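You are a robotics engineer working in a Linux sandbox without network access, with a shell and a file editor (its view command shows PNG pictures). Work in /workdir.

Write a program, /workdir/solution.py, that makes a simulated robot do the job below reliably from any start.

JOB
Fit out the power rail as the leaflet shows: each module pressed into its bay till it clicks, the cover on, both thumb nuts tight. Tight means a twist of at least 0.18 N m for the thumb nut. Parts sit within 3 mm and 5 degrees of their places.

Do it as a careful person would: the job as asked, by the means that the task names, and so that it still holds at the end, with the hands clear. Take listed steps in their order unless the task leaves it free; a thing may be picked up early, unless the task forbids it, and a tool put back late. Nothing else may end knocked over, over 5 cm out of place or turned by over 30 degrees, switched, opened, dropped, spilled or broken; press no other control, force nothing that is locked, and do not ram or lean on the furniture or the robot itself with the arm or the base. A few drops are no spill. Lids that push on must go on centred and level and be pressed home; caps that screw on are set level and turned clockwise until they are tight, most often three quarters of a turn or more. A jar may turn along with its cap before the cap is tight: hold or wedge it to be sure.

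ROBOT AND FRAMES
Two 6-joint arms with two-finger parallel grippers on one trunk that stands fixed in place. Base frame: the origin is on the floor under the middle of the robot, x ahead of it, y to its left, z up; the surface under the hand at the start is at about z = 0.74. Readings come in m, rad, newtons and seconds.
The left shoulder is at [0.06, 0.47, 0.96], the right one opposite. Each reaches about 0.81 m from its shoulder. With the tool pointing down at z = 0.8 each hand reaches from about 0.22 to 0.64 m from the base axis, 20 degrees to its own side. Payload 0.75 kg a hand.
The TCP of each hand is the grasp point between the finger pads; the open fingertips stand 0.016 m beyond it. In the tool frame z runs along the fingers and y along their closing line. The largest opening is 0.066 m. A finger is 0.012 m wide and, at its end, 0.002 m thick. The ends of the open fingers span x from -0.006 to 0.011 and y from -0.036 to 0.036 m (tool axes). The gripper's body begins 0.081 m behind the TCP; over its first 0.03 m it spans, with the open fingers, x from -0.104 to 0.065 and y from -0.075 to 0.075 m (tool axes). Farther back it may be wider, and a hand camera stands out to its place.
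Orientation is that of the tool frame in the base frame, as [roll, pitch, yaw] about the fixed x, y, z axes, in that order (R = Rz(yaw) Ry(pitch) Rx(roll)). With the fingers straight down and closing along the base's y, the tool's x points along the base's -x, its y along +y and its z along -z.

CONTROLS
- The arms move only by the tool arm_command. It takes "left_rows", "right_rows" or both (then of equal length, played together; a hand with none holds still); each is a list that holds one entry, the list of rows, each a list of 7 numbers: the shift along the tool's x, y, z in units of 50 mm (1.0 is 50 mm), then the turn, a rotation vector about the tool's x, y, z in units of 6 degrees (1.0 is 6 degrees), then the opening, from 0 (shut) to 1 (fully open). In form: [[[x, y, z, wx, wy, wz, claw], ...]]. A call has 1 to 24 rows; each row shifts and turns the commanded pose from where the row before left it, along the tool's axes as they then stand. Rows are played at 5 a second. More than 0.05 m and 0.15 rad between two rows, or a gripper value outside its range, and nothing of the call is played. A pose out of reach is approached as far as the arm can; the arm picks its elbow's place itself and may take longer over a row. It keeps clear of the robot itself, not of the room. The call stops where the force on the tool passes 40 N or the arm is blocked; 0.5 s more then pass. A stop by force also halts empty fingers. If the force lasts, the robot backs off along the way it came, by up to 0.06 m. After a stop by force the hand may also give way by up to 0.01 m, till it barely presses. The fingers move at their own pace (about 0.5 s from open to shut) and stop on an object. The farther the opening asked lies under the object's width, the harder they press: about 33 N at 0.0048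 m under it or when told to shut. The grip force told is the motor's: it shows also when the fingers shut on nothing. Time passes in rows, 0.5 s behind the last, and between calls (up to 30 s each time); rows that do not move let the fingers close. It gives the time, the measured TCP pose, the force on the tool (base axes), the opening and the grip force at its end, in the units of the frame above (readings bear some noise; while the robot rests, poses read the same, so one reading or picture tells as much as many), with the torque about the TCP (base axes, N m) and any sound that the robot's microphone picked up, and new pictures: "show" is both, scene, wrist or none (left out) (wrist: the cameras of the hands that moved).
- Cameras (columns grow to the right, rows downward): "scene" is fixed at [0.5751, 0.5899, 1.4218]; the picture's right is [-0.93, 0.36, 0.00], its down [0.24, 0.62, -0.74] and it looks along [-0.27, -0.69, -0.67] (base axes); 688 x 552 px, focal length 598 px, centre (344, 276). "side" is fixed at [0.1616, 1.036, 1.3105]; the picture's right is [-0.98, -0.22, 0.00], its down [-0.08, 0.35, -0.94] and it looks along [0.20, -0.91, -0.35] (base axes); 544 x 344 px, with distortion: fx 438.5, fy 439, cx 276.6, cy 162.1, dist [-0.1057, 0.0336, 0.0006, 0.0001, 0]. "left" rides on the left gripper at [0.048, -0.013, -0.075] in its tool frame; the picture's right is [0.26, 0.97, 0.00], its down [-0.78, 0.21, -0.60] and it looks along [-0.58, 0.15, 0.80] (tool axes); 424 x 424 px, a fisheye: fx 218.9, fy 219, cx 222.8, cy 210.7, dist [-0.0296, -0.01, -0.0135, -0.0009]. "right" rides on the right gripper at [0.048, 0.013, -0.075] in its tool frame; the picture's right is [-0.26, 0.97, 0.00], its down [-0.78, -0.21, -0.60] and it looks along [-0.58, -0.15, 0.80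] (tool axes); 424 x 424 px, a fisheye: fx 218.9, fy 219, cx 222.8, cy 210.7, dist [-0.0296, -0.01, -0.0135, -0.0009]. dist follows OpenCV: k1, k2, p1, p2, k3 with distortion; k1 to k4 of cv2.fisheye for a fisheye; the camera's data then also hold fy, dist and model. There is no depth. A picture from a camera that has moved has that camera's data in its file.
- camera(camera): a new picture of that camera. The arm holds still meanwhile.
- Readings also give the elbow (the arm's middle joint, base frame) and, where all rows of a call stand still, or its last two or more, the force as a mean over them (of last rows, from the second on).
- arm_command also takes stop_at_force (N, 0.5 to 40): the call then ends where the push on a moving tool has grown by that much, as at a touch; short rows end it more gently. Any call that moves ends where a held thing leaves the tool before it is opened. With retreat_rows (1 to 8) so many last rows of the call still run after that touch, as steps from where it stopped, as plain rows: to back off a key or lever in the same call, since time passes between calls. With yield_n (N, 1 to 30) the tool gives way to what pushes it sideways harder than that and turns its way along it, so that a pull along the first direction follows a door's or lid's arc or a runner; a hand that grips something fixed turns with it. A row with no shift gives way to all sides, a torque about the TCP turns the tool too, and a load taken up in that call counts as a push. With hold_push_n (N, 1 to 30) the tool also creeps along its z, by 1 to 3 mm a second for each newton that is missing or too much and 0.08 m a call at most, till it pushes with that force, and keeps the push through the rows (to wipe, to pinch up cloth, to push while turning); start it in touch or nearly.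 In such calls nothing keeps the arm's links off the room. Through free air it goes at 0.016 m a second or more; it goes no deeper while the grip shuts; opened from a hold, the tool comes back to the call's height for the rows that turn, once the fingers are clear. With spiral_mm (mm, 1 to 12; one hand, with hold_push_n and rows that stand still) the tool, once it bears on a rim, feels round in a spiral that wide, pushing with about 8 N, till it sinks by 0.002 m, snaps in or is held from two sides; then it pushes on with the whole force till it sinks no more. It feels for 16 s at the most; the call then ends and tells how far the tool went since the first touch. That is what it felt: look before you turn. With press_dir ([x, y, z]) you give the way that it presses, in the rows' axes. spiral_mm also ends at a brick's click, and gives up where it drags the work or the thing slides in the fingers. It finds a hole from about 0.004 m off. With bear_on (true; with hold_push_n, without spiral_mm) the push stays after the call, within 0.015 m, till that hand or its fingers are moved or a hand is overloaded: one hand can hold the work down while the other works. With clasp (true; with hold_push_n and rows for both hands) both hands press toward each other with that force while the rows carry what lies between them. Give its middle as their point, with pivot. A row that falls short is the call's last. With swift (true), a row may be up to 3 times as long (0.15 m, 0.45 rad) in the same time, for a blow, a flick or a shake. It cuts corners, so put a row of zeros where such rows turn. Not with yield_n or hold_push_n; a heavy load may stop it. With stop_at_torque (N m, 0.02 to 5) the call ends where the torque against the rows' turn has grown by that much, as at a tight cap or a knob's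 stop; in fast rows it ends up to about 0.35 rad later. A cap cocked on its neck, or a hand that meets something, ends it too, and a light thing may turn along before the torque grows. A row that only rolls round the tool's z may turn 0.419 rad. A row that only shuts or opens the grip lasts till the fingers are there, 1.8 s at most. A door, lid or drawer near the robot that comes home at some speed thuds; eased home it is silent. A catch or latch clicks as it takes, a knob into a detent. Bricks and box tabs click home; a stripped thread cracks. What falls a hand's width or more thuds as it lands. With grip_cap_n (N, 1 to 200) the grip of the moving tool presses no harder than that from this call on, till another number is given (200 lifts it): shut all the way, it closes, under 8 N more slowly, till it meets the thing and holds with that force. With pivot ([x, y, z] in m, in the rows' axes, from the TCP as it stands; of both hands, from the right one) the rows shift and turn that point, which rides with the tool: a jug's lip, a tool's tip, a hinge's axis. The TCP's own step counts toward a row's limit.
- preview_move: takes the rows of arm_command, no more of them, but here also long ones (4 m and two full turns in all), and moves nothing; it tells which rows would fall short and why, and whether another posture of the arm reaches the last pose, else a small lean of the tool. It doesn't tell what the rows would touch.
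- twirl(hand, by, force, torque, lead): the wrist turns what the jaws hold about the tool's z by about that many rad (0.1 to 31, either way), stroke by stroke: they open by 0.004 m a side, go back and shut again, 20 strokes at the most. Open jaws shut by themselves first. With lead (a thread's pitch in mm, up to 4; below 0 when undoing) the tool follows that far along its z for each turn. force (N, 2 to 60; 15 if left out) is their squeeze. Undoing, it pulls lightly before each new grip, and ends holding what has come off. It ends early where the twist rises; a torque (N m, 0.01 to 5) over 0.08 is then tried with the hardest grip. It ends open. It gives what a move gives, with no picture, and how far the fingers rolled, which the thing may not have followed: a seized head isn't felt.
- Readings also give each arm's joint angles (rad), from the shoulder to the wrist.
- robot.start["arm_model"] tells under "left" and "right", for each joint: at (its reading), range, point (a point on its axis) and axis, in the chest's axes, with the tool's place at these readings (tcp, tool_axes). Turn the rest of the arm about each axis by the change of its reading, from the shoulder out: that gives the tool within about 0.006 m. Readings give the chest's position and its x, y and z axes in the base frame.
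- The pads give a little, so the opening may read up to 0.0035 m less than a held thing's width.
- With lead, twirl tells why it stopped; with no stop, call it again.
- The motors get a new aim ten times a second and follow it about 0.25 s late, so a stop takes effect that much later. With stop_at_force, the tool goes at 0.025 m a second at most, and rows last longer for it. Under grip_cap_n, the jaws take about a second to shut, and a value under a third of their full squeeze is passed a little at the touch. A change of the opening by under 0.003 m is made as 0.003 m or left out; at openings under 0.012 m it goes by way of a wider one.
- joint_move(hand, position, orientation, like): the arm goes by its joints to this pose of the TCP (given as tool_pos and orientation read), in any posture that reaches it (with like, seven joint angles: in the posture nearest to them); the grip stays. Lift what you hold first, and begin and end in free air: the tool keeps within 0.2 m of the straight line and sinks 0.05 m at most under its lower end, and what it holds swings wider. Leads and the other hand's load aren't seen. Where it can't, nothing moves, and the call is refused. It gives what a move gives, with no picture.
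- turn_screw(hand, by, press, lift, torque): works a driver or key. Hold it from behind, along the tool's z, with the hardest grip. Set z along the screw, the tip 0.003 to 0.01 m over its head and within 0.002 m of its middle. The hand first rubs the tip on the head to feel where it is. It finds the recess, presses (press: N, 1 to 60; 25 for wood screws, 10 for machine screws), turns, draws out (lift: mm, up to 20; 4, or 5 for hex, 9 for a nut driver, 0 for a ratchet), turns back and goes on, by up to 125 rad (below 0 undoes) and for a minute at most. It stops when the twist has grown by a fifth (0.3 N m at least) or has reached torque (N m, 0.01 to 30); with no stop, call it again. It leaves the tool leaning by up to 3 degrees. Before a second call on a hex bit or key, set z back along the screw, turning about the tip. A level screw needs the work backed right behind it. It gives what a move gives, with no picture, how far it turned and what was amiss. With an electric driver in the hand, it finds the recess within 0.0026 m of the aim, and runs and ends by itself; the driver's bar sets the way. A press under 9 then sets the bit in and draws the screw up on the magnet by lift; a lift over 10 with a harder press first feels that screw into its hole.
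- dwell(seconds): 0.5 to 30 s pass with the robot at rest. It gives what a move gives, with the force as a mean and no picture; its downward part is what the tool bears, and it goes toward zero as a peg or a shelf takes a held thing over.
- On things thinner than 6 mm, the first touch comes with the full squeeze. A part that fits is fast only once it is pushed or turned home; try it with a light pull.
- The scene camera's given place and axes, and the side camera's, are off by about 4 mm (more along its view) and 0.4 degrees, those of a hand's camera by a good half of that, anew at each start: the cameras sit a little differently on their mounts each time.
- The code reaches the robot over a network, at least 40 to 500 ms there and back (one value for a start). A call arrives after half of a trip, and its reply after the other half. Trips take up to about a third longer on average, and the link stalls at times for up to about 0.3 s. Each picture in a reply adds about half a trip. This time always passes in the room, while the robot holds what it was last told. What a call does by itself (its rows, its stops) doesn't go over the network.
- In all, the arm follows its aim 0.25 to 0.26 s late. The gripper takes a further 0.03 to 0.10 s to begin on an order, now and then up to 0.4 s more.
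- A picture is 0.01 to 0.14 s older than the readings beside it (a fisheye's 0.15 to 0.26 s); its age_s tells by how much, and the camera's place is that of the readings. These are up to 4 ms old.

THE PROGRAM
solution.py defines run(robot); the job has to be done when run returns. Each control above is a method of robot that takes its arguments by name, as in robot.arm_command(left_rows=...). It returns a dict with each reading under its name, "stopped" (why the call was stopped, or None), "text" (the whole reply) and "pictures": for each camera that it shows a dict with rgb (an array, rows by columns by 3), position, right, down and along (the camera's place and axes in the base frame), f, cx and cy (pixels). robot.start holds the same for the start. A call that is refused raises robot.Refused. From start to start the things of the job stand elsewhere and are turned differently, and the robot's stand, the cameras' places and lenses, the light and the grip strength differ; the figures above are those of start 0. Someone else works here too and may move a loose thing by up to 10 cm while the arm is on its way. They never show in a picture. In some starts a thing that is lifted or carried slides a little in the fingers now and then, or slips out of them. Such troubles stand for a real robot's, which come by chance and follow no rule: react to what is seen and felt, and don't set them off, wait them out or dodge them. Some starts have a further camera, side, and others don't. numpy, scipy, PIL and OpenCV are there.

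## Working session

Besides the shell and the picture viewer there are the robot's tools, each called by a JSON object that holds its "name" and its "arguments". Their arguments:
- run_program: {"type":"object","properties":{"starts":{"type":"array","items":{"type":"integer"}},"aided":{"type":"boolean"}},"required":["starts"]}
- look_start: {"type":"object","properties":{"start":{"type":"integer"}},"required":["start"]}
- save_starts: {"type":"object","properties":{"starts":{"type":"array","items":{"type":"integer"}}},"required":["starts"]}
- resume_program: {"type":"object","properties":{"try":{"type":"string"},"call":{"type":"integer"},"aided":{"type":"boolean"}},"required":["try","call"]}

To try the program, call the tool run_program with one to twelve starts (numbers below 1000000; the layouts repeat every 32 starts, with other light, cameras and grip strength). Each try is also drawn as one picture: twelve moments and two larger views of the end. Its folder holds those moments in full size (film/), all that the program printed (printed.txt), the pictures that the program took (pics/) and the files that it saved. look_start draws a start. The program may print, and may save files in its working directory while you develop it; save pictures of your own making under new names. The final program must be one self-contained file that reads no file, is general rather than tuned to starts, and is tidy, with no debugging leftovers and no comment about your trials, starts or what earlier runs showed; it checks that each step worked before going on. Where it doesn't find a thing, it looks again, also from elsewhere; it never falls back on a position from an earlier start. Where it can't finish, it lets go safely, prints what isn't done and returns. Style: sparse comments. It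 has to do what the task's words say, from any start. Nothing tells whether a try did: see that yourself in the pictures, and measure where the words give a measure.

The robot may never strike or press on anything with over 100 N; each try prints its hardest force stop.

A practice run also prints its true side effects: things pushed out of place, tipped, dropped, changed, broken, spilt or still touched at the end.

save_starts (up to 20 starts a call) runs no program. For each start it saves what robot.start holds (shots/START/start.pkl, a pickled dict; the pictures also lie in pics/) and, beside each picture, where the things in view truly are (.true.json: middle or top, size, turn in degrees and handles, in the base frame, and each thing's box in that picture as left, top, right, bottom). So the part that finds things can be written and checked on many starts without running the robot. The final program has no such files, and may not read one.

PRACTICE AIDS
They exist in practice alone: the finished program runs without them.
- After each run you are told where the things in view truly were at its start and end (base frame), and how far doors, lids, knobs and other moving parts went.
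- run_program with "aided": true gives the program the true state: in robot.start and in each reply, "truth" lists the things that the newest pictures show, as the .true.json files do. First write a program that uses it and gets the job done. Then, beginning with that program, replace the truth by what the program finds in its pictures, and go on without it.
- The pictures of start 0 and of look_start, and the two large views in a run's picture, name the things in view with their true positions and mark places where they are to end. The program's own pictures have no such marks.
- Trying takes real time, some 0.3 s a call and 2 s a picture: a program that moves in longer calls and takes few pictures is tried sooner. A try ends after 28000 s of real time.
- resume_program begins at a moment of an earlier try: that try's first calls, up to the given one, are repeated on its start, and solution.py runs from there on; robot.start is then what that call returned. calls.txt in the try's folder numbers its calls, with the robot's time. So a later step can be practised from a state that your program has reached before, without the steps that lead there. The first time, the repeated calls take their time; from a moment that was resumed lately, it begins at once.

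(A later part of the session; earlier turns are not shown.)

```bash
cd /workdir; cat src/30_fit.py src/40_parts.py src/50_arm.py
```

```text
# ---------------------------------------------------------------- fitting shapes to pictures

class Shape:
    """Edges to look for and solids that block the view, given in mm and kept in m.

    An edge point holds its place, its direction, the way to its inner side and the colour step going inward."""

    def __init__(self, spacing):
        self.spacing = spacing
        self.edges = np.zeros((0, 4, 3))
        self.boxes = []
        self.barrels = []

    def add(self, points, along, inward, cue):
        rows = np.stack(np.broadcast_arrays(points * MM, along, inward, cue), 1)
        self.edges = np.concatenate([self.edges, rows])

    def line(self, a, b, inward=Z, cue=ANY, trim=1.0):
        a, b = np.array(a, float), np.array(b, float)
        length = norm(b - a) - 2 * trim
        count = max(1, int(length / self.spacing))
        self.add(a + np.outer(trim + (np.arange(count) + 0.5) / count * length, unit(b - a)), unit(b - a), inward, cue)

    def rectangle(self, centre, half_u, half_v, cue=ANY, trim=1.0, v=Y):
        centre = np.array(centre, float)
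        for k in SIDES:
            self.line(centre + k * half_v * v - half_u * X, centre + k * half_v * v + half_u * X, -k * v, cue, trim)
            self.line(centre + k * half_u * X - half_v * v, centre + k * half_u * X + half_v * v, -k * X, cue, trim)

    def circle(self, centre, radius, cue=ANY, count=12):
        out = spin(Z, np.arange(count) * 2 * math.pi / count)[..., 0]
        self.add(centre + radius * out, np.cross(Z, out), -out, cue)

    def box(self, corner, opposite):
        self.boxes.append(np.sort([corner, opposite], 0) * MM)

    def barrel(self, foot, radius, height):
        self.barrels.append((np.array(foot) * MM, radius * MM, height * MM))

    def joined(self, *others):
        """This shape together with others, each given with its place."""
        whole = Shape(self.spacing)
        for shape, at in ((self, np.zeros(3)), *others):
            whole.edges = np.concatenate([whole.edges, shape.edges + np.outer([1, 0, 0, 0], at)])
            whole.boxes += [box + at for box in shape.boxes]
            whole.barrels += [(foot + at, radius, height) for foot, radius, height in shape.barrels]
        return whole

    def solids(self):
        """The corner points of each solid."""
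        ring = spin(Z, np.arange(12) * math.pi / 6)[..., 0]
        return ([np.array(list(itertools.product(*box.T))) for box in self.boxes]
                + [np.vstack([foot + ring * radius, foot + ring * radius + Z * height])
                   for foot, radius, height in self.barrels])

    def outline(self, eye):
        """All edge points, with the flanks of the round pieces as seen from the eye."""
        rows = [self.edges]
        for foot, radius, height in self.barrels:
            to = (eye - foot)[:2]
            half = math.acos(min(1, radius / (norm(to) + 1e-9)))
            for out in spin(Z, math.atan2(to[1], to[0]) + half * np.array(SIDES))[..., 0]:
                rows.append([[foot + out * radius + Z * z, Z, -out, ANY] for z in np.arange(1.5 * MM, height - MM, 2 * MM)])
        return np.concatenate(rows)

    def hides(self, points, eye, margin):
        """Which of the points this shape hides from the eye, all in its own frame."""
        start, ray = (np.moveaxis(v, -1, 0).astype(np.float32, order="C")
                      for v in np.broadcast_arrays(points, eye - points + 1e-9))
        pace, hidden = 1 / ray, np.zeros(ray.shape[1:], bool)

        def span(axis, low, high):
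            a, b = (float(low - margin) - start[axis]) * pace[axis], (float(high + margin) - start[axis]) * pace[axis]
            return np.minimum(a, b), np.maximum(a, b)

        def overlap(*spans):
            near, far = 0, 1
            for a, b in spans:
                near, far = np.maximum(near, a), np.minimum(far, b)
            return near < far

        for low, high in self.boxes:
            hidden |= overlap(*(span(axis, low[axis], high[axis]) for axis in range(3)))
        for foot, radius, height in self.barrels:
            x, y, square = start[0] - foot[0], start[1] - foot[1], ray[0] ** 2 + ray[1] ** 2
            middle = -(x * ray[0] + y * ray[1]) / square
            half = np.sqrt(np.maximum(middle ** 2 - (x ** 2 + y ** 2 - (radius + margin) ** 2) / square, 0))
            hidden |= overlap((middle - half, middle + half), span(2, foot[2], foot[2] + height))
        return hidden


class Fit:
    """A pose, the share of the edge points that agree with it, their number and the information they give."""

    def __init__(self, T, score=0.0, count=0, info=np.zeros((6, 6))):
        self.T, self.score, self.count, self.info = T, score, count, info


def refine(pictures, shape, T, slack, others=(), reaches=(6, 4, 3, 3, 2, 2, 1.5), expected=None):
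    """Moves T till the shape's edges lie on those of the pictures. Slack is how far it may be from the expected pose."""
    stiff = np.diag(1 / np.square(slack))
    fit = Fit(T)
    for k, reach in enumerate(reaches):
        if k % 3 == 0:
            seen = [(picture, picture.visible(shape, fit.T, others)) for picture in pictures]
        rows = [picture.equations(edges, fit.T, reach) for picture, edges in seen if len(edges)]
        if not rows:
            return Fit(T)
        J, distance, trust = (np.concatenate(part) for part in zip(*rows))
        step, drift = np.zeros(6), offset(fit.T, T if expected is None else expected)
        for _ in range(4):
            weight = trust / (1 + ((distance - J @ step) / (0.3 * reach)) ** 2) ** 2 / (0.5 + 0.15 * reach) ** 2
            info = (J.T * weight) @ J
            step = np.linalg.solve(info + stiff, (J.T * weight) @ distance - stiff @ drift)
        agree = trust * np.exp(-0.5 * ((distance - J @ step) / 0.6) ** 2)
        fit = Fit(nudged(fit.T, step), agree.sum() / (len(agree) + 5), len(agree), info)
    return fit


def search(pictures, shape, guesses, scatter, others=(), spreads=(4, 3, 2), finalists=6, slack=None, expected=None):
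    """The best fit near any of many guessed poses. Scatter is how far the nearest guess may be off."""
    edges = shape.edges[random.permutation(len(shape.edges))[:130]]
    for k, spread in enumerate(spreads):
        if k:
            parents = guesses[random.integers(0, random.integers(1, min(len(guesses), 240) + 1, 1500))]
            guesses = np.concatenate([guesses[:60], nudged(parents, random.normal(size=(1500, 6)) * scatter / k)])
        batches = np.array_split(guesses, len(guesses) // 1000 + 1)
        match, count = sum(np.hstack([p.rate(shape, edges, batch, spread) for batch in batches]) for p in pictures)
        guesses = guesses[np.argsort(-match / (count + 0.5 * count.max() + 1))]
    fits = []
    while len(guesses) and len(fits) < finalists:
        fits.append(refine(pictures, shape, guesses[0], 4 * scatter if slack is None else slack, others, expected=expected))
        guesses = guesses[norm(offset(guesses, guesses[0]) / scatter) > 2.5]
    return max(fits, key=lambda fit: fit.score * fit.count / (fit.count + 20))


def refit(picture, shape, T, doubt, others=()):
    """Fits a shape that is within about the doubt of T."""
    guesses = nudged(T, random.normal(size=(1500, 6)) * doubt)
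    return search([picture], shape, guesses, np.minimum(0.6 * doubt, leeway(1.2, 2)), others, (3, 2), 4, doubt, T)


# ---------------------------------------------------------------- the kit
# Each part has its origin in the middle of its underside, x along the rail to the right and y to the back.

ORDER = ("red", "white", "white", "blue")
BAYS = (-76.5, -25.5, 25.5, 76.5)
STUDS = (-124.0, 124.0)
FLOOR, RIM, BLOCK, STUD_TOP = 8.0, 34.0, 46.0, 63.0
LATCH = 9.5
TIGHT = 0.18
SHOULDER, MODULE_TOP, COVER_TOP, NUT_TOP = 37.4, 46.0, 8.0, 16.0
BOARD_AT, COVER_AT = np.array([0, -60, 0]) * MM, np.array([0, -118, 12]) * MM
BOARD_TOP = 0.75
LEAFLET_SLOPE = np.array([0, math.cos(60 * DEG), math.sin(60 * DEG)])


def rail_shape():
    shape = Shape(4)
    shape.rectangle((0, 0, RIM), 142, 29, trim=7)
    shape.rectangle((0, -29, 17), 100, 6.6, DARK, v=Z)
    for k in SIDES:
        shape.box((-142, k * 22.9, 0), (142, k * 29, RIM))
        shape.box((k * 99.4, -29, 0), (k * 142, 29, RIM))
        shape.box((k * 108.5, -21.8, RIM), (k * 139.5, 21.8, BLOCK))
        shape.rectangle((k * 124, 0, BLOCK), 15.5, 21.8, trim=3)
        shape.barrel((k * 124, 0, BLOCK), 3, STUD_TOP - BLOCK)
    for x in BAYS:
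        shape.box((x + 22.9, -29, 0), (x + 28.1, 29, RIM))
        shape.line((x - 22, -22.9, RIM), (x + 22, -22.9, RIM), Y, DARK)
        shape.line((x - 4, 25.9, RIM), (x + 4, 25.9, RIM), -Y, DARK, 0)
        for k in SIDES:
            shape.line((x + k * 22.9, -22, RIM), (x + k * 22.9, 22, RIM), -k * X, DARK)
            shape.line((x + k * 4, 22.9, RIM), (x + k * 22.9, 22.9, RIM), -Y, DARK)
            shape.line((x + k * 3.7, 23, RIM), (x + k * 3.7, 26, RIM), -k * X, DARK)
            for y in (-11, 0, 11):
                shape.line((x - 10, y + k * 1.7, 8.4), (x + 10, y + k * 1.7, 8.4), -k * Y, WARM)
    return shape


def cover_shape():
    shape = Shape(5)
    shape.rectangle((0, 0, 0), 142, 29, DARK, 7)
    shape.rectangle((0, 0, COVER_TOP), 142, 29, trim=7)
    for k in SIDES:
        shape.box((-142, k * 20.15, 0), (142, k * 29, COVER_TOP))
        shape.box((k * 96.65, -29, 0), (k * 142, 29, COVER_TOP))
        shape.circle((k * 124, 0, COVER_TOP), 3.5)
    for x in BAYS:
        shape.box((x + 20.15, -29, 0), (x + 30.85, 29, COVER_TOP))
        shape.rectangle((x, 0, 0), 20.15, 20.15, LIGHT, 2)
        shape.rectangle((x, 0, COVER_TOP), 20.15, 20.15, trim=2)
    return shape


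def closed_shape():
    """The rail with its modules and its cover."""
    shape, top = Shape(4), BLOCK + COVER_TOP
    shape.box((-142, -29, 0), (142, 29, RIM))
    shape.box((-139.5, -22, RIM), (139.5, 22, BLOCK))
    shape.box((-142, -29, BLOCK + 0.5), (142, 29, top))
    shape.rectangle((0, -29, 17), 100, 6.6, DARK, v=Z)
    shape.rectangle((0, 0, BLOCK + 0.5), 142, 29, trim=7)
    shape.rectangle((0, 0, top), 142, 29, trim=7)
    for x, colour in zip(BAYS, ORDER):
        shape.rectangle((x, 0, top + 0.8), 19.65, 19.65, X if colour == "red" else Z, 2)
    for x in STUDS:
        shape.barrel((x, 0, top), 3, STUD_TOP - top - 0.5)
    return shape


def board_shape():
    shape = Shape(9)
    shape.rectangle((0, 0, 0), 305.5, 100.7, -WARM, 4)
    return shape


def leaflet_shape():
    """The origin is the middle of its lower edge."""
    shape = Shape(14)
    shape.rectangle(150 * LEAFLET_SLOPE, 210, 150, Z, 8, LEAFLET_SLOPE)
    for length in range(20, 300, 40):
        shape.box((-208, length * LEAFLET_SLOPE[1] + 2, -8), (208, 190, length * LEAFLET_SLOPE[2]))
    return shape


def module_shape(colour):
    """A module without its rib."""
    shape = Shape(3.5)
    shape.box((-22.5, -22.5, 0), (22.5, 22.5, SHOULDER))
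    shape.box((-19.4, -19.4, SHOULDER), (19.4, 19.4, MODULE_TOP - 0.9))
    for half, low, high in ((22.5, 0.8, SHOULDER), (19.4, SHOULDER, MODULE_TOP)):
        shape.rectangle((0, 0, high), half, half, trim=2)
        for i, k in itertools.product(SIDES, SIDES):
            shape.line((i * half, k * half, low), (i * half, k * half, high), X)
    shape.rectangle((0, 0, 0.8), 22.5, 22.5, trim=2)
    if colour == "red":
        shape.rectangle((0, 0, MODULE_TOP + 0.45), 9.5, 13.5, -X)
    for k in SIDES:
        if colour == "white":
            shape.circle((k * 9.5, 0, MODULE_TOP - 0.9), 2.4, DARK, 10)
        if colour == "blue":
            shape.rectangle((0, k * 8, MODULE_TOP + 0.4), 6.7, 3, -Z, 0)
    return shape


def rib_shape():
    shape = Shape(1.2)
    shape.box((-3.1, 22.5, 0), (3.1, 25, 22))
    shape.box((-22.5, -22.5, 0), (22.5, 22.5, SHOULDER))
    shape.rectangle((0, 25, 11), 3.1, 11, trim=0.3, v=Z)
    shape.rectangle((0, 22.5, 11), 3.1, 11, trim=0.3, v=Z)
    return shape


def nut_shape():
    shape = Shape(2)
    for radius, low, high in ((8, 0, 4), (13, 4, NUT_TOP)):
        shape.barrel((0, 0, low), radius, high - low)
        shape.circle((0, 0, low), radius, count=3 * radius)
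    shape.circle((0, 0, NUT_TOP), 13, count=39)
    for z in (0, NUT_TOP):
        shape.circle((0, 0, z), 3.15, DARK, 14)
    return shape


RAIL, COVER, BOARD, RIB, NUT = rail_shape(), cover_shape(), board_shape(), rib_shape(), nut_shape()
CLOSED, LEAFLET = closed_shape(), leaflet_shape()
MODULES = {colour: module_shape(colour) for colour in ORDER}
KIT = RAIL.joined((COVER, COVER_AT), (BOARD, BOARD_AT))


# ---------------------------------------------------------------- the hand

def taper(near, far, steps, across=3):
    """Points on a solid between two cross-sections, each (x from, x to, y from, y to, z) in mm."""
    points = []
    for x0, x1, y0, y1, z in np.linspace(near, far, steps):
        points += itertools.product(np.linspace(x0, x1, across), (y0, y1), [z])
    return np.array(points) * MM


PAD = np.array([3, 0, 9]) * MM
NIP = np.array([3, 0, 13]) * MM
TIP = np.array([3, 0, 17]) * MM
HEEL = np.array([8.25, 0, 17]) * MM
WIDEST = 66 * MM
BLADE = taper((-2, 8.5, 0, 2, 17), (-21, 19, 5, 24.5, -37), 8)
KNUCKLE = taper((-21, 23, 5, 26, -36), (-26, 30, 6, 26, -66), 3)
BODY = [taper((-30, 30, -76, 76, -68), (-30, 30, -76, 76, -102), 2),
        taper((-30, 30, -35, 35, -68), (-30, 30, -35, 35, -102), 2),
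        taper((38, 65, -30, 30, -62), (38, 65, -30, 30, -95), 2),
        taper((38, 65, -10, 10, -62), (38, 65, -10, 10, -95), 2),
        taper((-112, -30, -23, 23, -82), (-112, -30, -23, 23, -135), 2, 5),
        taper((-35, 35, -35, 35, -130), (-35, 35, -35, 35, -235), 4)]


def both_fingers(points, gap):
    return [(points + Y * gap / 2) * [1, k, 1] for k in SIDES]


def finger_shape(gap):
    shape = Shape(2)
    for k in SIDES:
        y = gap / 2 / MM
        shape.line((-1.9, k * (y + 0.2), 15.6), (-23.6, k * (y + 6.1), -44.4), X, DARK)
        shape.line((8, k * (y + 2.1), 17.6), (15.7, k * (y + 17), -19.4), -X, DARK)
        shape.line((0, k * (y + 0.2), 17.2), (7, k * (y + 0.2), 17.2), -Z, DARK, 0.4)
    return shape


# ---------------------------------------------------------------- moving an arm

class Arm:
    """One arm. The poses it takes and tells are true ones: the errors of its readings are taken out."""

    STRETCH = 0.597
    STIFFNESS = np.array([500, 295, 450, 200, 190, 100])
    STILL = np.array([0.5, 0.5, 0.8, 2.5, 2.0, 3.0]) * 1e-3

    def __init__(self, robot, side):
        self.robot, self.side = robot, side
        self.outward = 1 if side == "left" else -1
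        self.chain = Chain(robot.start, side)
        self.reply = robot.start
        self.command = self.reading()
        self.claw = min(self.gap / WIDEST, 1.0)
        self.errors = np.zeros(6)
        self.mount = inv(self.command) @ Picture(robot.start["pictures"][side]).T
        # How far each joint rests from its aim after moving up and after moving down its range.
        self.lag = np.array([[-2.5, -6, -8, -4, 1, -3], [2.5, 36, 2, 3, 8, 4]]) * 1e-3
        self.load = self.grip = None

    def reading(self):
        axes = Rotation.from_euler("xyz", self.reply[self.side + "_orientation"]).as_matrix()
        return pose(self.reply[self.side + "_tool_pos"], axes)

    @property
    def T(self):
        return self.chain.forward(self.chain.inverse(self.reading()) + self.errors)

    @property
    def gap(self):
        return self.reply[self.side + "_finger_gap"]

    @property
    def force(self):
        return np.array(self.reply.get(self.side + "_mean force", self.reply[self.side + "_contact_force"]))

    @property
    def twist(self):
        return self.reply[self.side + "_torque"][2]

    def angles(self, T):
        return self.chain.inverse(T) - self.errors

    def strain(self, T):
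        """Zero for a comfortable pose, infinite for one that is out of reach."""
        q = self.angles(T)
        stretch = norm(self.chain.wrist(T))
        margin = np.minimum(q - self.chain.limits[0], self.chain.limits[1] - q).min(-1)
        ahead = self.chain.wrist(T)[..., 0]
        possible = (stretch < self.STRETCH - 0.004) & (stretch > 0.2) & (margin > 0.04) & (q[..., 4] > 0.3) & (ahead > 0.1)
        effort = ((np.maximum(stretch - 0.56, 0) / 0.04) ** 2 + (stretch > 0.585)
                  + np.maximum(0.6 - q[..., 4], 0) + np.maximum(0.25 - margin, 0))
        return np.where(possible, effort, np.inf)

    def within_reach(self, T):
        wrist = self.chain.wrist(T)
        spare = np.sqrt(np.maximum(self.STRETCH ** 2 - wrist[..., 2] ** 2, 0)) - norm(wrist[..., :2])
        return shifted(T, unit(wrist * [1, 1, 0]) * np.minimum(spare, 0)[..., None])

    def lag_scale(self, T):
        """The shoulder's friction grows with the arm's overhang."""
        scale = np.ones((2, 6))
        scale[1, 1] = norm((place(T) - self.chain.shoulder)[:2]) / 0.6
        return scale

    def send(self, aims, rest=1, **options):
        """Plays commanded poses as they are. Tells whether the call ran to its end."""
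        rows = []
        for aim in aims:
            distance, angle = apart(aim, self.command)
            count = max(1, math.ceil(distance / 0.048), math.ceil(angle / 0.145))
            for point in between(self.command, aim, np.arange(1, count + 1) / count):
                step = inv(self.command) @ point
                rows.append([*(place(step) / 0.05).tolist(), *(rotvec(step) / (6 * DEG)).tolist(), self.claw])
                self.command = point
        rows += [[0.0] * 6 + [self.claw]] * rest
        self.heard = ""
        for first in range(0, len(rows), 24):
            self.reply = self.robot.arm_command(**{self.side + "_rows": [rows[first:first + 24]]}, **options)
            self.heard += self.reply["text"]
            if self.reply["stopped"]:
                self.command = self.reading()
            if self.load and self.gap < 8 * MM:
                part, self.load = self.load, None
                part.T = self.T @ self.grip
                raise Trouble(f"the {part.name} slipped out")
            if self.reply["stopped"]:
                return False
        return True

    def follow(self, path, free=True, **options):
        """Goes through true poses, aiming past each by the joints' friction."""
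        q, lag = self.chain.inverse(self.reading()), self.lag * self.lag_scale(self.T)
        aim = np.clip(self.chain.inverse(self.command), q - lag.max(0), q - lag.min(0))
        began, falling, aims = q, np.zeros(6, int), []
        for T in self.within_reach(np.reshape(path, (-1, 4, 4))):
            goal = self.angles(T)
            moves = np.abs(goal - q) > self.STILL
            falling = np.where(moves, goal < q, falling)
            aim = np.where(moves, goal - np.choose(falling, self.lag * self.lag_scale(T)), aim)
            q = np.where(moves, goal, q)
            aims.append(self.chain.forward(aim))
        if not self.send(aims, **options):
            return False
        if free:
            scale = self.lag_scale(self.T)
            rests = self.chain.inverse(self.reading()) - aim
            surprise = (rests - np.choose(falling, self.lag * scale)) * (np.abs(q - began) > 2 * self.STILL)
            if np.abs(surprise).max() > 0.045:
                self.command = self.chain.forward(aim + surprise)
            else:
                joints = falling, np.arange(6)
                self.lag[joints] += 0.5 * surprise / scale[joints]
        return True

    def line(self, A, B, step=12 * MM):
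        distance, angle = apart(A, B)
        count = max(1, math.ceil(distance / step), math.ceil(angle / 0.12))
        return between(A, B, np.arange(1, count + 1) / count)

    def sweep(self, A, B):
        """From A to B by the joints, never lower than the straight line."""
        a, b = self.chain.inverse(A), self.chain.inverse(B)
        count = max(1, math.ceil(np.abs(b - a).max() / 0.12), math.ceil(apart(A, B)[0] / 0.035))
        shares = np.arange(1, count + 1) / count
        path = self.chain.forward(a + np.outer(shares, b - a))
        path[:, 2, 3] = np.maximum(path[:, 2, 3], A[2, 3] + shares * (B[2, 3] - A[2, 3]))
        return self.within_reach(path)

    def go(self, T, step=12 * MM, **options):
        return self.follow(self.line(self.T, T, step), **options)

    def settle(self, T, tolerance=0.7 * MM, tries=3):
        """Corrects the last millimetres. The wrist moves in jerks, so it is left alone where it can be."""
        for _ in range(tries):
            miss = offset(T, self.T)
            if norm(miss[3:]) > 0.6 * DEG:
                self.go(T)
            elif norm(miss[:3]) > tolerance:
                q = self.chain.inverse(self.T)
                J = self.chain.jacobian(q)[:3, :3]
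                q[:3] += J.T @ np.linalg.solve(J @ J.T + 0.08 ** 2 * np.eye(3), miss[:3])
                self.follow(self.chain.forward(q))

    def bear(self, path, force, point, **options):
        """Goes through poses in touch with something, aiming past them so that the joints' springs
        exert a force at a point of the tool. The shoulder keeps bearing down throughout."""
        path = self.within_reach(np.reshape(path, (-1, 4, 4)))
        q, falling, aims = self.chain.inverse(self.reading()), None, []
        for T, load in zip(path, np.broadcast_to(force, (len(path), 3))):
            goal = self.angles(T)
            torques = self.chain.jacobian(goal).T @ np.concatenate([load, np.cross(T[:3, :3] @ point, load)])
            moves = np.abs(goal - q) > 2 * self.STILL
            falling = np.where(moves, goal < q, torques < 0 if falling is None else falling) & (np.arange(6) != 1)
            q = np.where(moves, goal, q)
            aims.append(self.chain.forward(goal + torques / self.STIFFNESS - np.choose(falling, self.lag * self.lag_scale(T))))
        return self.send(aims, **options)

    def open(self, gap):
        self.claw = float(np.clip(gap / WIDEST, 0, 1))
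        self.send([], rest=3)

    def shoot(self):
        """A new picture, with its true place and with the fingers masked."""
        picture = Picture(self.robot.camera(camera=self.side)["pictures"][self.side])
        picture.angles, picture.tool = self.chain.inverse(self.reading()), self.T
        picture.T = picture.tool @ self.mount
        for solid in both_fingers(BLADE, self.gap) + both_fingers(KNUCKLE, self.gap):
            picture.blank(apply(picture.tool, solid))
        picture.mask[370:] = 0
        return picture

    def find_mount(self):
        """Finds where the camera really sits from where it sees the open fingers."""
        picture = Picture(self.robot.camera(camera=self.side)["pictures"][self.side])
        picture.T = self.mount
        guesses = nudged(np.eye(4), random.normal(size=(1500, 6)) * leeway(2.5, 0.15))
        fit = search([picture], finger_shape(self.gap), guesses, leeway(1, 0.05), finalists=3)
        if fit.score > 0.5:
            self.mount = inv(fit.T) @ self.mount
```

```bash
cd /workdir; cat src/60_terrain.py src/65_sight.py
```

```text
# ---------------------------------------------------------------- things and the room between them

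class Thing:
    """Its seat is its pose on the rail, once it is there."""

    def __init__(self, name, shape, T):
        self.name, self.shape, self.T, self.seat = name, shape, T, None


class Terrain:
    """A height map of the table with what stands on it."""

    CELL = 2 * MM
    CORNER = np.array([0.0, -0.8])
    SIZE = (500, 800)

    def __init__(self, board, leaflet, things):
        cells = np.stack(np.meshgrid(*(np.arange(n) for n in self.SIZE), [0], indexing="ij"), -1)[:, :, 0]
        points = cells * self.CELL + [*self.CORNER, 0]
        along, back, _ = np.moveaxis(apply(inv(board), points), -1, 0)
        height = np.where(back < -0.175, -0.02, 0.01 * ((np.abs(along) < 0.31) & (np.abs(back) < 0.105)))
        height = np.where((np.abs(np.abs(along) - 0.1) < 0.006) & (np.abs(back + 0.058) < 0.035), 0.022, height)
        height = np.where(np.abs(along) > 0.385, np.where(np.abs(along) > 0.45, 0.12, 0.03), height)
        along, back, _ = np.moveaxis(apply(inv(level(leaflet)), points), -1, 0)
        height = np.where((np.abs(along) < 0.218) & (back > -0.008), np.minimum(0.026 + 1.75 * back, 0.28), height)
        self.height = np.float32(board[2, 3] - 0.01 + height)
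        for thing in things:
            for solid in thing.shape.solids():
                corners = apply(thing.T, solid)
                patch = np.zeros(self.SIZE, np.uint8)
                cv2.fillConvexPoly(patch, cv2.convexHull(self.cells(corners)[:, ::-1]), 1)
                self.height = np.maximum(self.height, patch * np.float32(corners[:, 2].max()))
        self.grown = {}

    def cells(self, points):
        cells = np.round((points[..., :2] - self.CORNER) / self.CELL).astype(np.int32)
        return np.clip(cells, 0, np.array(self.SIZE, np.int32) - 1)

    def top(self, points, margin):
        """The highest level within the margin of each point; with a margin below zero, the lowest."""
        radius = round(margin / self.CELL)
        if radius not in self.grown:
            disc = cv2.getStructuringElement(cv2.MORPH_ELLIPSE, (2 * abs(radius) + 1,) * 2)
            self.grown[radius] = (cv2.dilate if radius > 0 else cv2.erode)(self.height, disc)
        cells = self.cells(points)
        return self.grown[radius][cells[..., 0], cells[..., 1]]

    def headroom(self, points, margin):
        return (points[..., 2] - self.top(points, margin)).min(-1)

    def clears(self, tools, gap, aside=0.0, above=0.0):
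        """Whether the hand at each pose stays clear, with so much more to spare sideways and below."""
        blades = np.vstack(both_fingers(BLADE, gap))
        body = np.vstack(both_fingers(KNUCKLE, gap) + BODY)
        return ((self.headroom(apply(tools, blades), 2 * MM + aside) > 1.5 * MM + above)
                & (self.headroom(apply(tools, body), 6 * MM + aside) > 4 * MM + above))

    def open_between(self, eyes, target, keep_off):
        along = np.linspace(0, 1, 30)[:, None]
        near = target + unit(eyes - target) * keep_off
        return self.headroom(near[:, None] + along * (eyes - near)[:, None], 2 * MM) > 0


# ---------------------------------------------------------------- the loose parts

FACES = rot(np.array([0 * X, X, -X, Y, -Y, 2 * X]) * math.pi / 2)
QUARTERS = spin(Z, np.arange(4) * math.pi / 2)
HALF_TURN = pose(axes=QUARTERS[2])


class Part(Thing):
    """Width is what the jaws span, middle the point between them. Turns are those that leave its looks the same.

    Travel is how far above its home it is already guided by the rail."""

    turns = np.array([0, 180]) * DEG
    doubt = leeway(3, 3)
    play = leeway((1.5, 0.5, 1.5), (0.4, 0.8, 0.4))
    slide = leeway((4, 0.5, 4), (0.4, 7, 0.4))

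    def __init__(self, name, shape, width, middle):
        super().__init__(name, shape, None)
        self.width, self.middle, self.opening = width * MM, np.array(middle) * MM, (width + 11) * MM

    @property
    def centre(self):
        return apply(self.T, self.middle)

    def poses(self, centres, axes):
        return pose(centres - axes @ self.middle, axes)

    def update(self, T):
        """Takes a new pose; of those that look alike, the one nearest to the old."""
        turns = T @ pose(axes=spin(Z, self.turns))
        self.T = turns[apart(turns, self.T)[1].argmin()]

    def weigh_rib(self, picture, others):
        pass

    def at_rest(self, T):
        """A part that lies nearly flat on a face lies quite flat."""
        up = T[2, :3]
        return turned(T, T[:3, :3] @ np.cross(self.flat(up), up), apply(T, self.middle))

    def flat(self, up):
        return np.round(up) * (np.abs(up).max() > math.cos(5 * DEG))

    def squared(self, grip):
        """The jaws centre a part and set it square to themselves."""
        closing = grip[1, :3]
        grip = turned(grip, grip[:3, :3] @ np.cross(self.across(closing), closing), apply(grip, self.middle))
        return shifted(grip, -Y * apply(grip, self.middle)[1])

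    def across(self, closing):
        return np.round(closing)


class SmallPart(Part):
    """Found by its tint, and may lie on any face."""

    def tinted(self, picture):
        return np.log(picture.rgb + 10) @ np.float32(self.tint)

    def peaks(self, pictures, board, height, terrain, others):
        """Free places at this height whose colour stands out like the part's, the clearest first."""
        cell = 4 * MM
        grid = np.stack(np.meshgrid(np.arange(-0.46, 0.46, cell), np.arange(-0.2, 0.24, cell), [0.0]), -1)[:, :, 0]
        points = apply(board, grid) * [1, 1, 0] + Z * height
        free = terrain.top(points, 0.25 * self.width) < height + 15 * MM
        size = self.width / cell
        layers = [np.full(free.shape, np.nan)]
        for picture in pictures:
            tint = sample(self.tinted(picture), picture.project(points))
            shown = picture.shows(points) & (norm(points - place(picture.T)) < 0.42)
            for other in others:
                shown &= ~other.shape.hides(apply(inv(other.T), points), apply(inv(other.T), place(picture.T)), MM)
            if shown.any():
                tint = np.uint8(np.clip((tint - np.median(tint[shown])) * 60 + 128, 0, 255))
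                around = cv2.medianBlur(np.where(shown, tint, np.uint8(128)), 2 * int(1.1 * size) + 1)
                layers.append(np.where(shown, (tint.astype(np.float32) - around) / 60, np.nan))
        response = np.nansum(np.clip(layers, -0.2, 0.7), 0) / (np.isfinite(layers).sum(0) + 0.5)
        response = cv2.GaussianBlur(np.float32(response), (0, 0), 0.25 * size)
        crest = (response >= cv2.dilate(response, np.ones((2 * int(0.5 * size) + 1,) * 2))) & (response > 0.04) & free
        return points[crest][np.argsort(-response[crest])]

    def contrast(self, pictures, T):
        """How much the part's colour stands out where it is thought to be."""
        ring = spin(Z, np.arange(16) * math.pi / 8)[..., 0] * self.width
        centre, contrasts = apply(T, self.middle), []
        for picture in pictures:
            across = np.cross(ring, unit(centre - place(picture.T)))
            inner, outer = centre + 0.35 * across, centre + 1.3 * self.width * unit(across)
            tint = self.tinted(picture)
            inner, outer = (sample(tint, picture.project(p))[picture.shows(p)] for p in (inner, outer))
            if len(inner) > 5 and len(outer) > 3:
                contrasts.append(np.percentile(inner, 70) - np.median(outer))
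        return np.median(contrasts) if contrasts else 0.0

    def locate(self, pictures, centre, others):
        """The part's pose, if its middle is within about a centimetre of the given place."""
        count = 5000
        faces = FACES[np.maximum(random.integers(-6, 6, count), 0)]
        axes = rot(random.normal(size=(count, 3)) * [0.17, 0.17, 0]) @ spin(Z, random.uniform(0, 2 * math.pi, count)) @ faces
        guesses = self.poses(centre + random.normal(size=(count, 3)) * 0.13 * self.width, axes)
        fit = search(pictures, self.shape, guesses, leeway(1.5, 0.2 / self.width), others)
        rivals = self.poses(apply(fit.T, self.middle), fit.T[:3, :3] @ self.lookalikes)
        fits = [refine(pictures, self.shape, T, leeway(4, 8), others, (4, 3, 2, 1.5)) for T in rivals]
        return max(fits, key=lambda fit: fit.score + 0.03 * fit.T[2, 2])

    def alike(self, T):
        """All poses in which it would do as well as in the given one."""
        return T[..., None, :, :] @ pose(axes=spin(Z, self.free_turns))


class Module(SmallPart):
    """Carries a tally of the evidence that its rib is on the side it is thought to be on."""

    TINTS = {"red": (1, -1, 0), "blue": (-1, 0, 1), "white": (0, 0, 1)}
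    travel = 22 * MM
    lookalikes = (QUARTERS[:2, None] @ FACES).reshape(-1, 3, 3).swapaxes(1, 2)
    free_turns = np.zeros(1)
    rest_turns = np.arange(0, 360, 15) * DEG
    sides = FACES[[1, 3, 4]]

    def __init__(self, colour):
        super().__init__(colour + " module", MODULES[colour], 45, (0, 0, 23))
        self.colour, self.tint, self.rib = colour, self.TINTS[colour], 0.0

    def update(self, T):
        old = self.T
        super().update(T)
        self.rib *= apart(self.T, old)[1] < 25 * DEG

    def weigh_rib(self, picture, others):
        """Adds what a picture tells of the rib's side, and turns the part's frame round if that is the other one."""
        self.rib += self.rib_sign(picture, self.T, others) - self.rib_sign(picture, self.T @ HALF_TURN, others)
        if self.rib < 0:
            self.T, self.rib = self.T @ HALF_TURN, -self.rib

    @staticmethod
    def rib_sign(picture, T, others):
        """Above zero where the back face shows a rib, below zero where it is plain."""
        eye = apply(inv(T), place(picture.T)) - np.array([0, 22.5, 11]) * MM
        marks = []
        for x in (0, -11 * MM, 11 * MM):
            at = T @ pose(X * x)
            edges = picture.visible(RIB, at, others)
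            if len(edges) < 20 or eye[1] < 0.3 * norm(eye):
                return 0.0
            marks.append(picture.steps(*picture.trace(edges, at), edges[:, 3], 1.0)[1].mean())
        note("   rib", np.array(marks), norm(eye) * 1e3, unit(eye))  # DEV
        return np.clip((marks[0] - min(marks[1:]) - 0.08) / 0.06, -1, 2) * eye[1] / norm(eye) * (0.15 / norm(eye)) ** 2

    def grasps(self):
        """Poses of the tool in the part's frame, and what each costs. Fingers on the back face stay above the rib."""
        quarters, leans = (v.ravel() for v in np.meshgrid(range(4), np.arange(-170, 181, 10) * DEG))
        across = quarters % 2 == 0
        quarters, leans, across = (v[~across | (np.abs(leans) < 71 * DEG)] for v in (quarters, leans, across))
        axes = tool_axes(quarters * math.pi / 2, leans)
        return pose(np.outer(31.5 + 3.5 * across, Z * MM) - axes @ PAD, axes), 0.3 * np.sin(leans) ** 2


class Nut(SmallPart):
    tint = (0, 1, -1)
    travel = 12 * MM
    lookalikes = FACES[[0, 5]]
    turns = np.arange(0, 360, 2) * DEG
    free_turns = np.arange(0, 360, 10) * DEG
    rest_turns = np.zeros(1)
    sides = FACES[1:2]

    def __init__(self):
        super().__init__("thumb nut", NUT, 26, (0, 0, 10))

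    def flat(self, up):
        return unit(up * [1, 1, 0]) if abs(up[2]) < 0.15 else np.round(up) * (abs(up[2]) > math.cos(9 * DEG))

    def across(self, closing):
        return unit(closing * [1, 1, 0])

    def grasps(self):
        leans = np.arange(-172.5, 181, 7.5) * DEG
        axes = tool_axes(0 * leans, leans)
        return pose(np.outer(9 + 1.5 * np.cos(leans), Z * MM) - axes @ NIP, axes), 0.3 * np.sin(leans) ** 2


class Cover(Part):
    """It is held by an end piece, with one finger in the outer window."""

    travel = 6 * MM
    doubt = leeway((3, 3, 2), (0.6, 0.6, 1.2))
    play = leeway((1.5, 0.8, 1.5), (0.8, 1.5, 0.6))
    slide = leeway((4, 1, 4), (2, 7, 2))

    def __init__(self):
        super().__init__("cover", COVER, 45.35, (-119.3, 0, 4))

    def flat(self, up):
        return Z * (up[2] > math.cos(1.2 * DEG))

    def peaks(self, pictures, board, height, terrain, others):
        """It is large enough to be looked for from the board's middle."""
        return [place(board) * [1, 1, 0] + Z * height]

    def contrast(self, pictures, T):
        return 1.0

    def locate(self, pictures, centre, others):
        """The cover's pose, if it lies roughly along the rail within about a decimetre of the given place."""
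        guesses = nudged(pose(centre, QUARTERS[3]), random.normal(size=(40000, 6)) * leeway((60, 80, 8), (3, 3, 12)))
        return search(pictures, self.shape, guesses, leeway(3, 1.2), others, (6, 4, 3, 2))

    def grasps(self):
        leans = np.tile(np.arange(0, 51, 5), 2) * DEG
        headings = np.repeat([90, -90], len(leans) // 2) * DEG
        axes = tool_axes(headings, leans)
        across = np.sin(headings) * (4.5 * np.tan(leans) - 5.25 * np.cos(leans))
        return pose(self.middle * X + (np.outer(across, Y) + 1.5 * Z) * MM - axes @ HEEL, axes), leans ** 2
```

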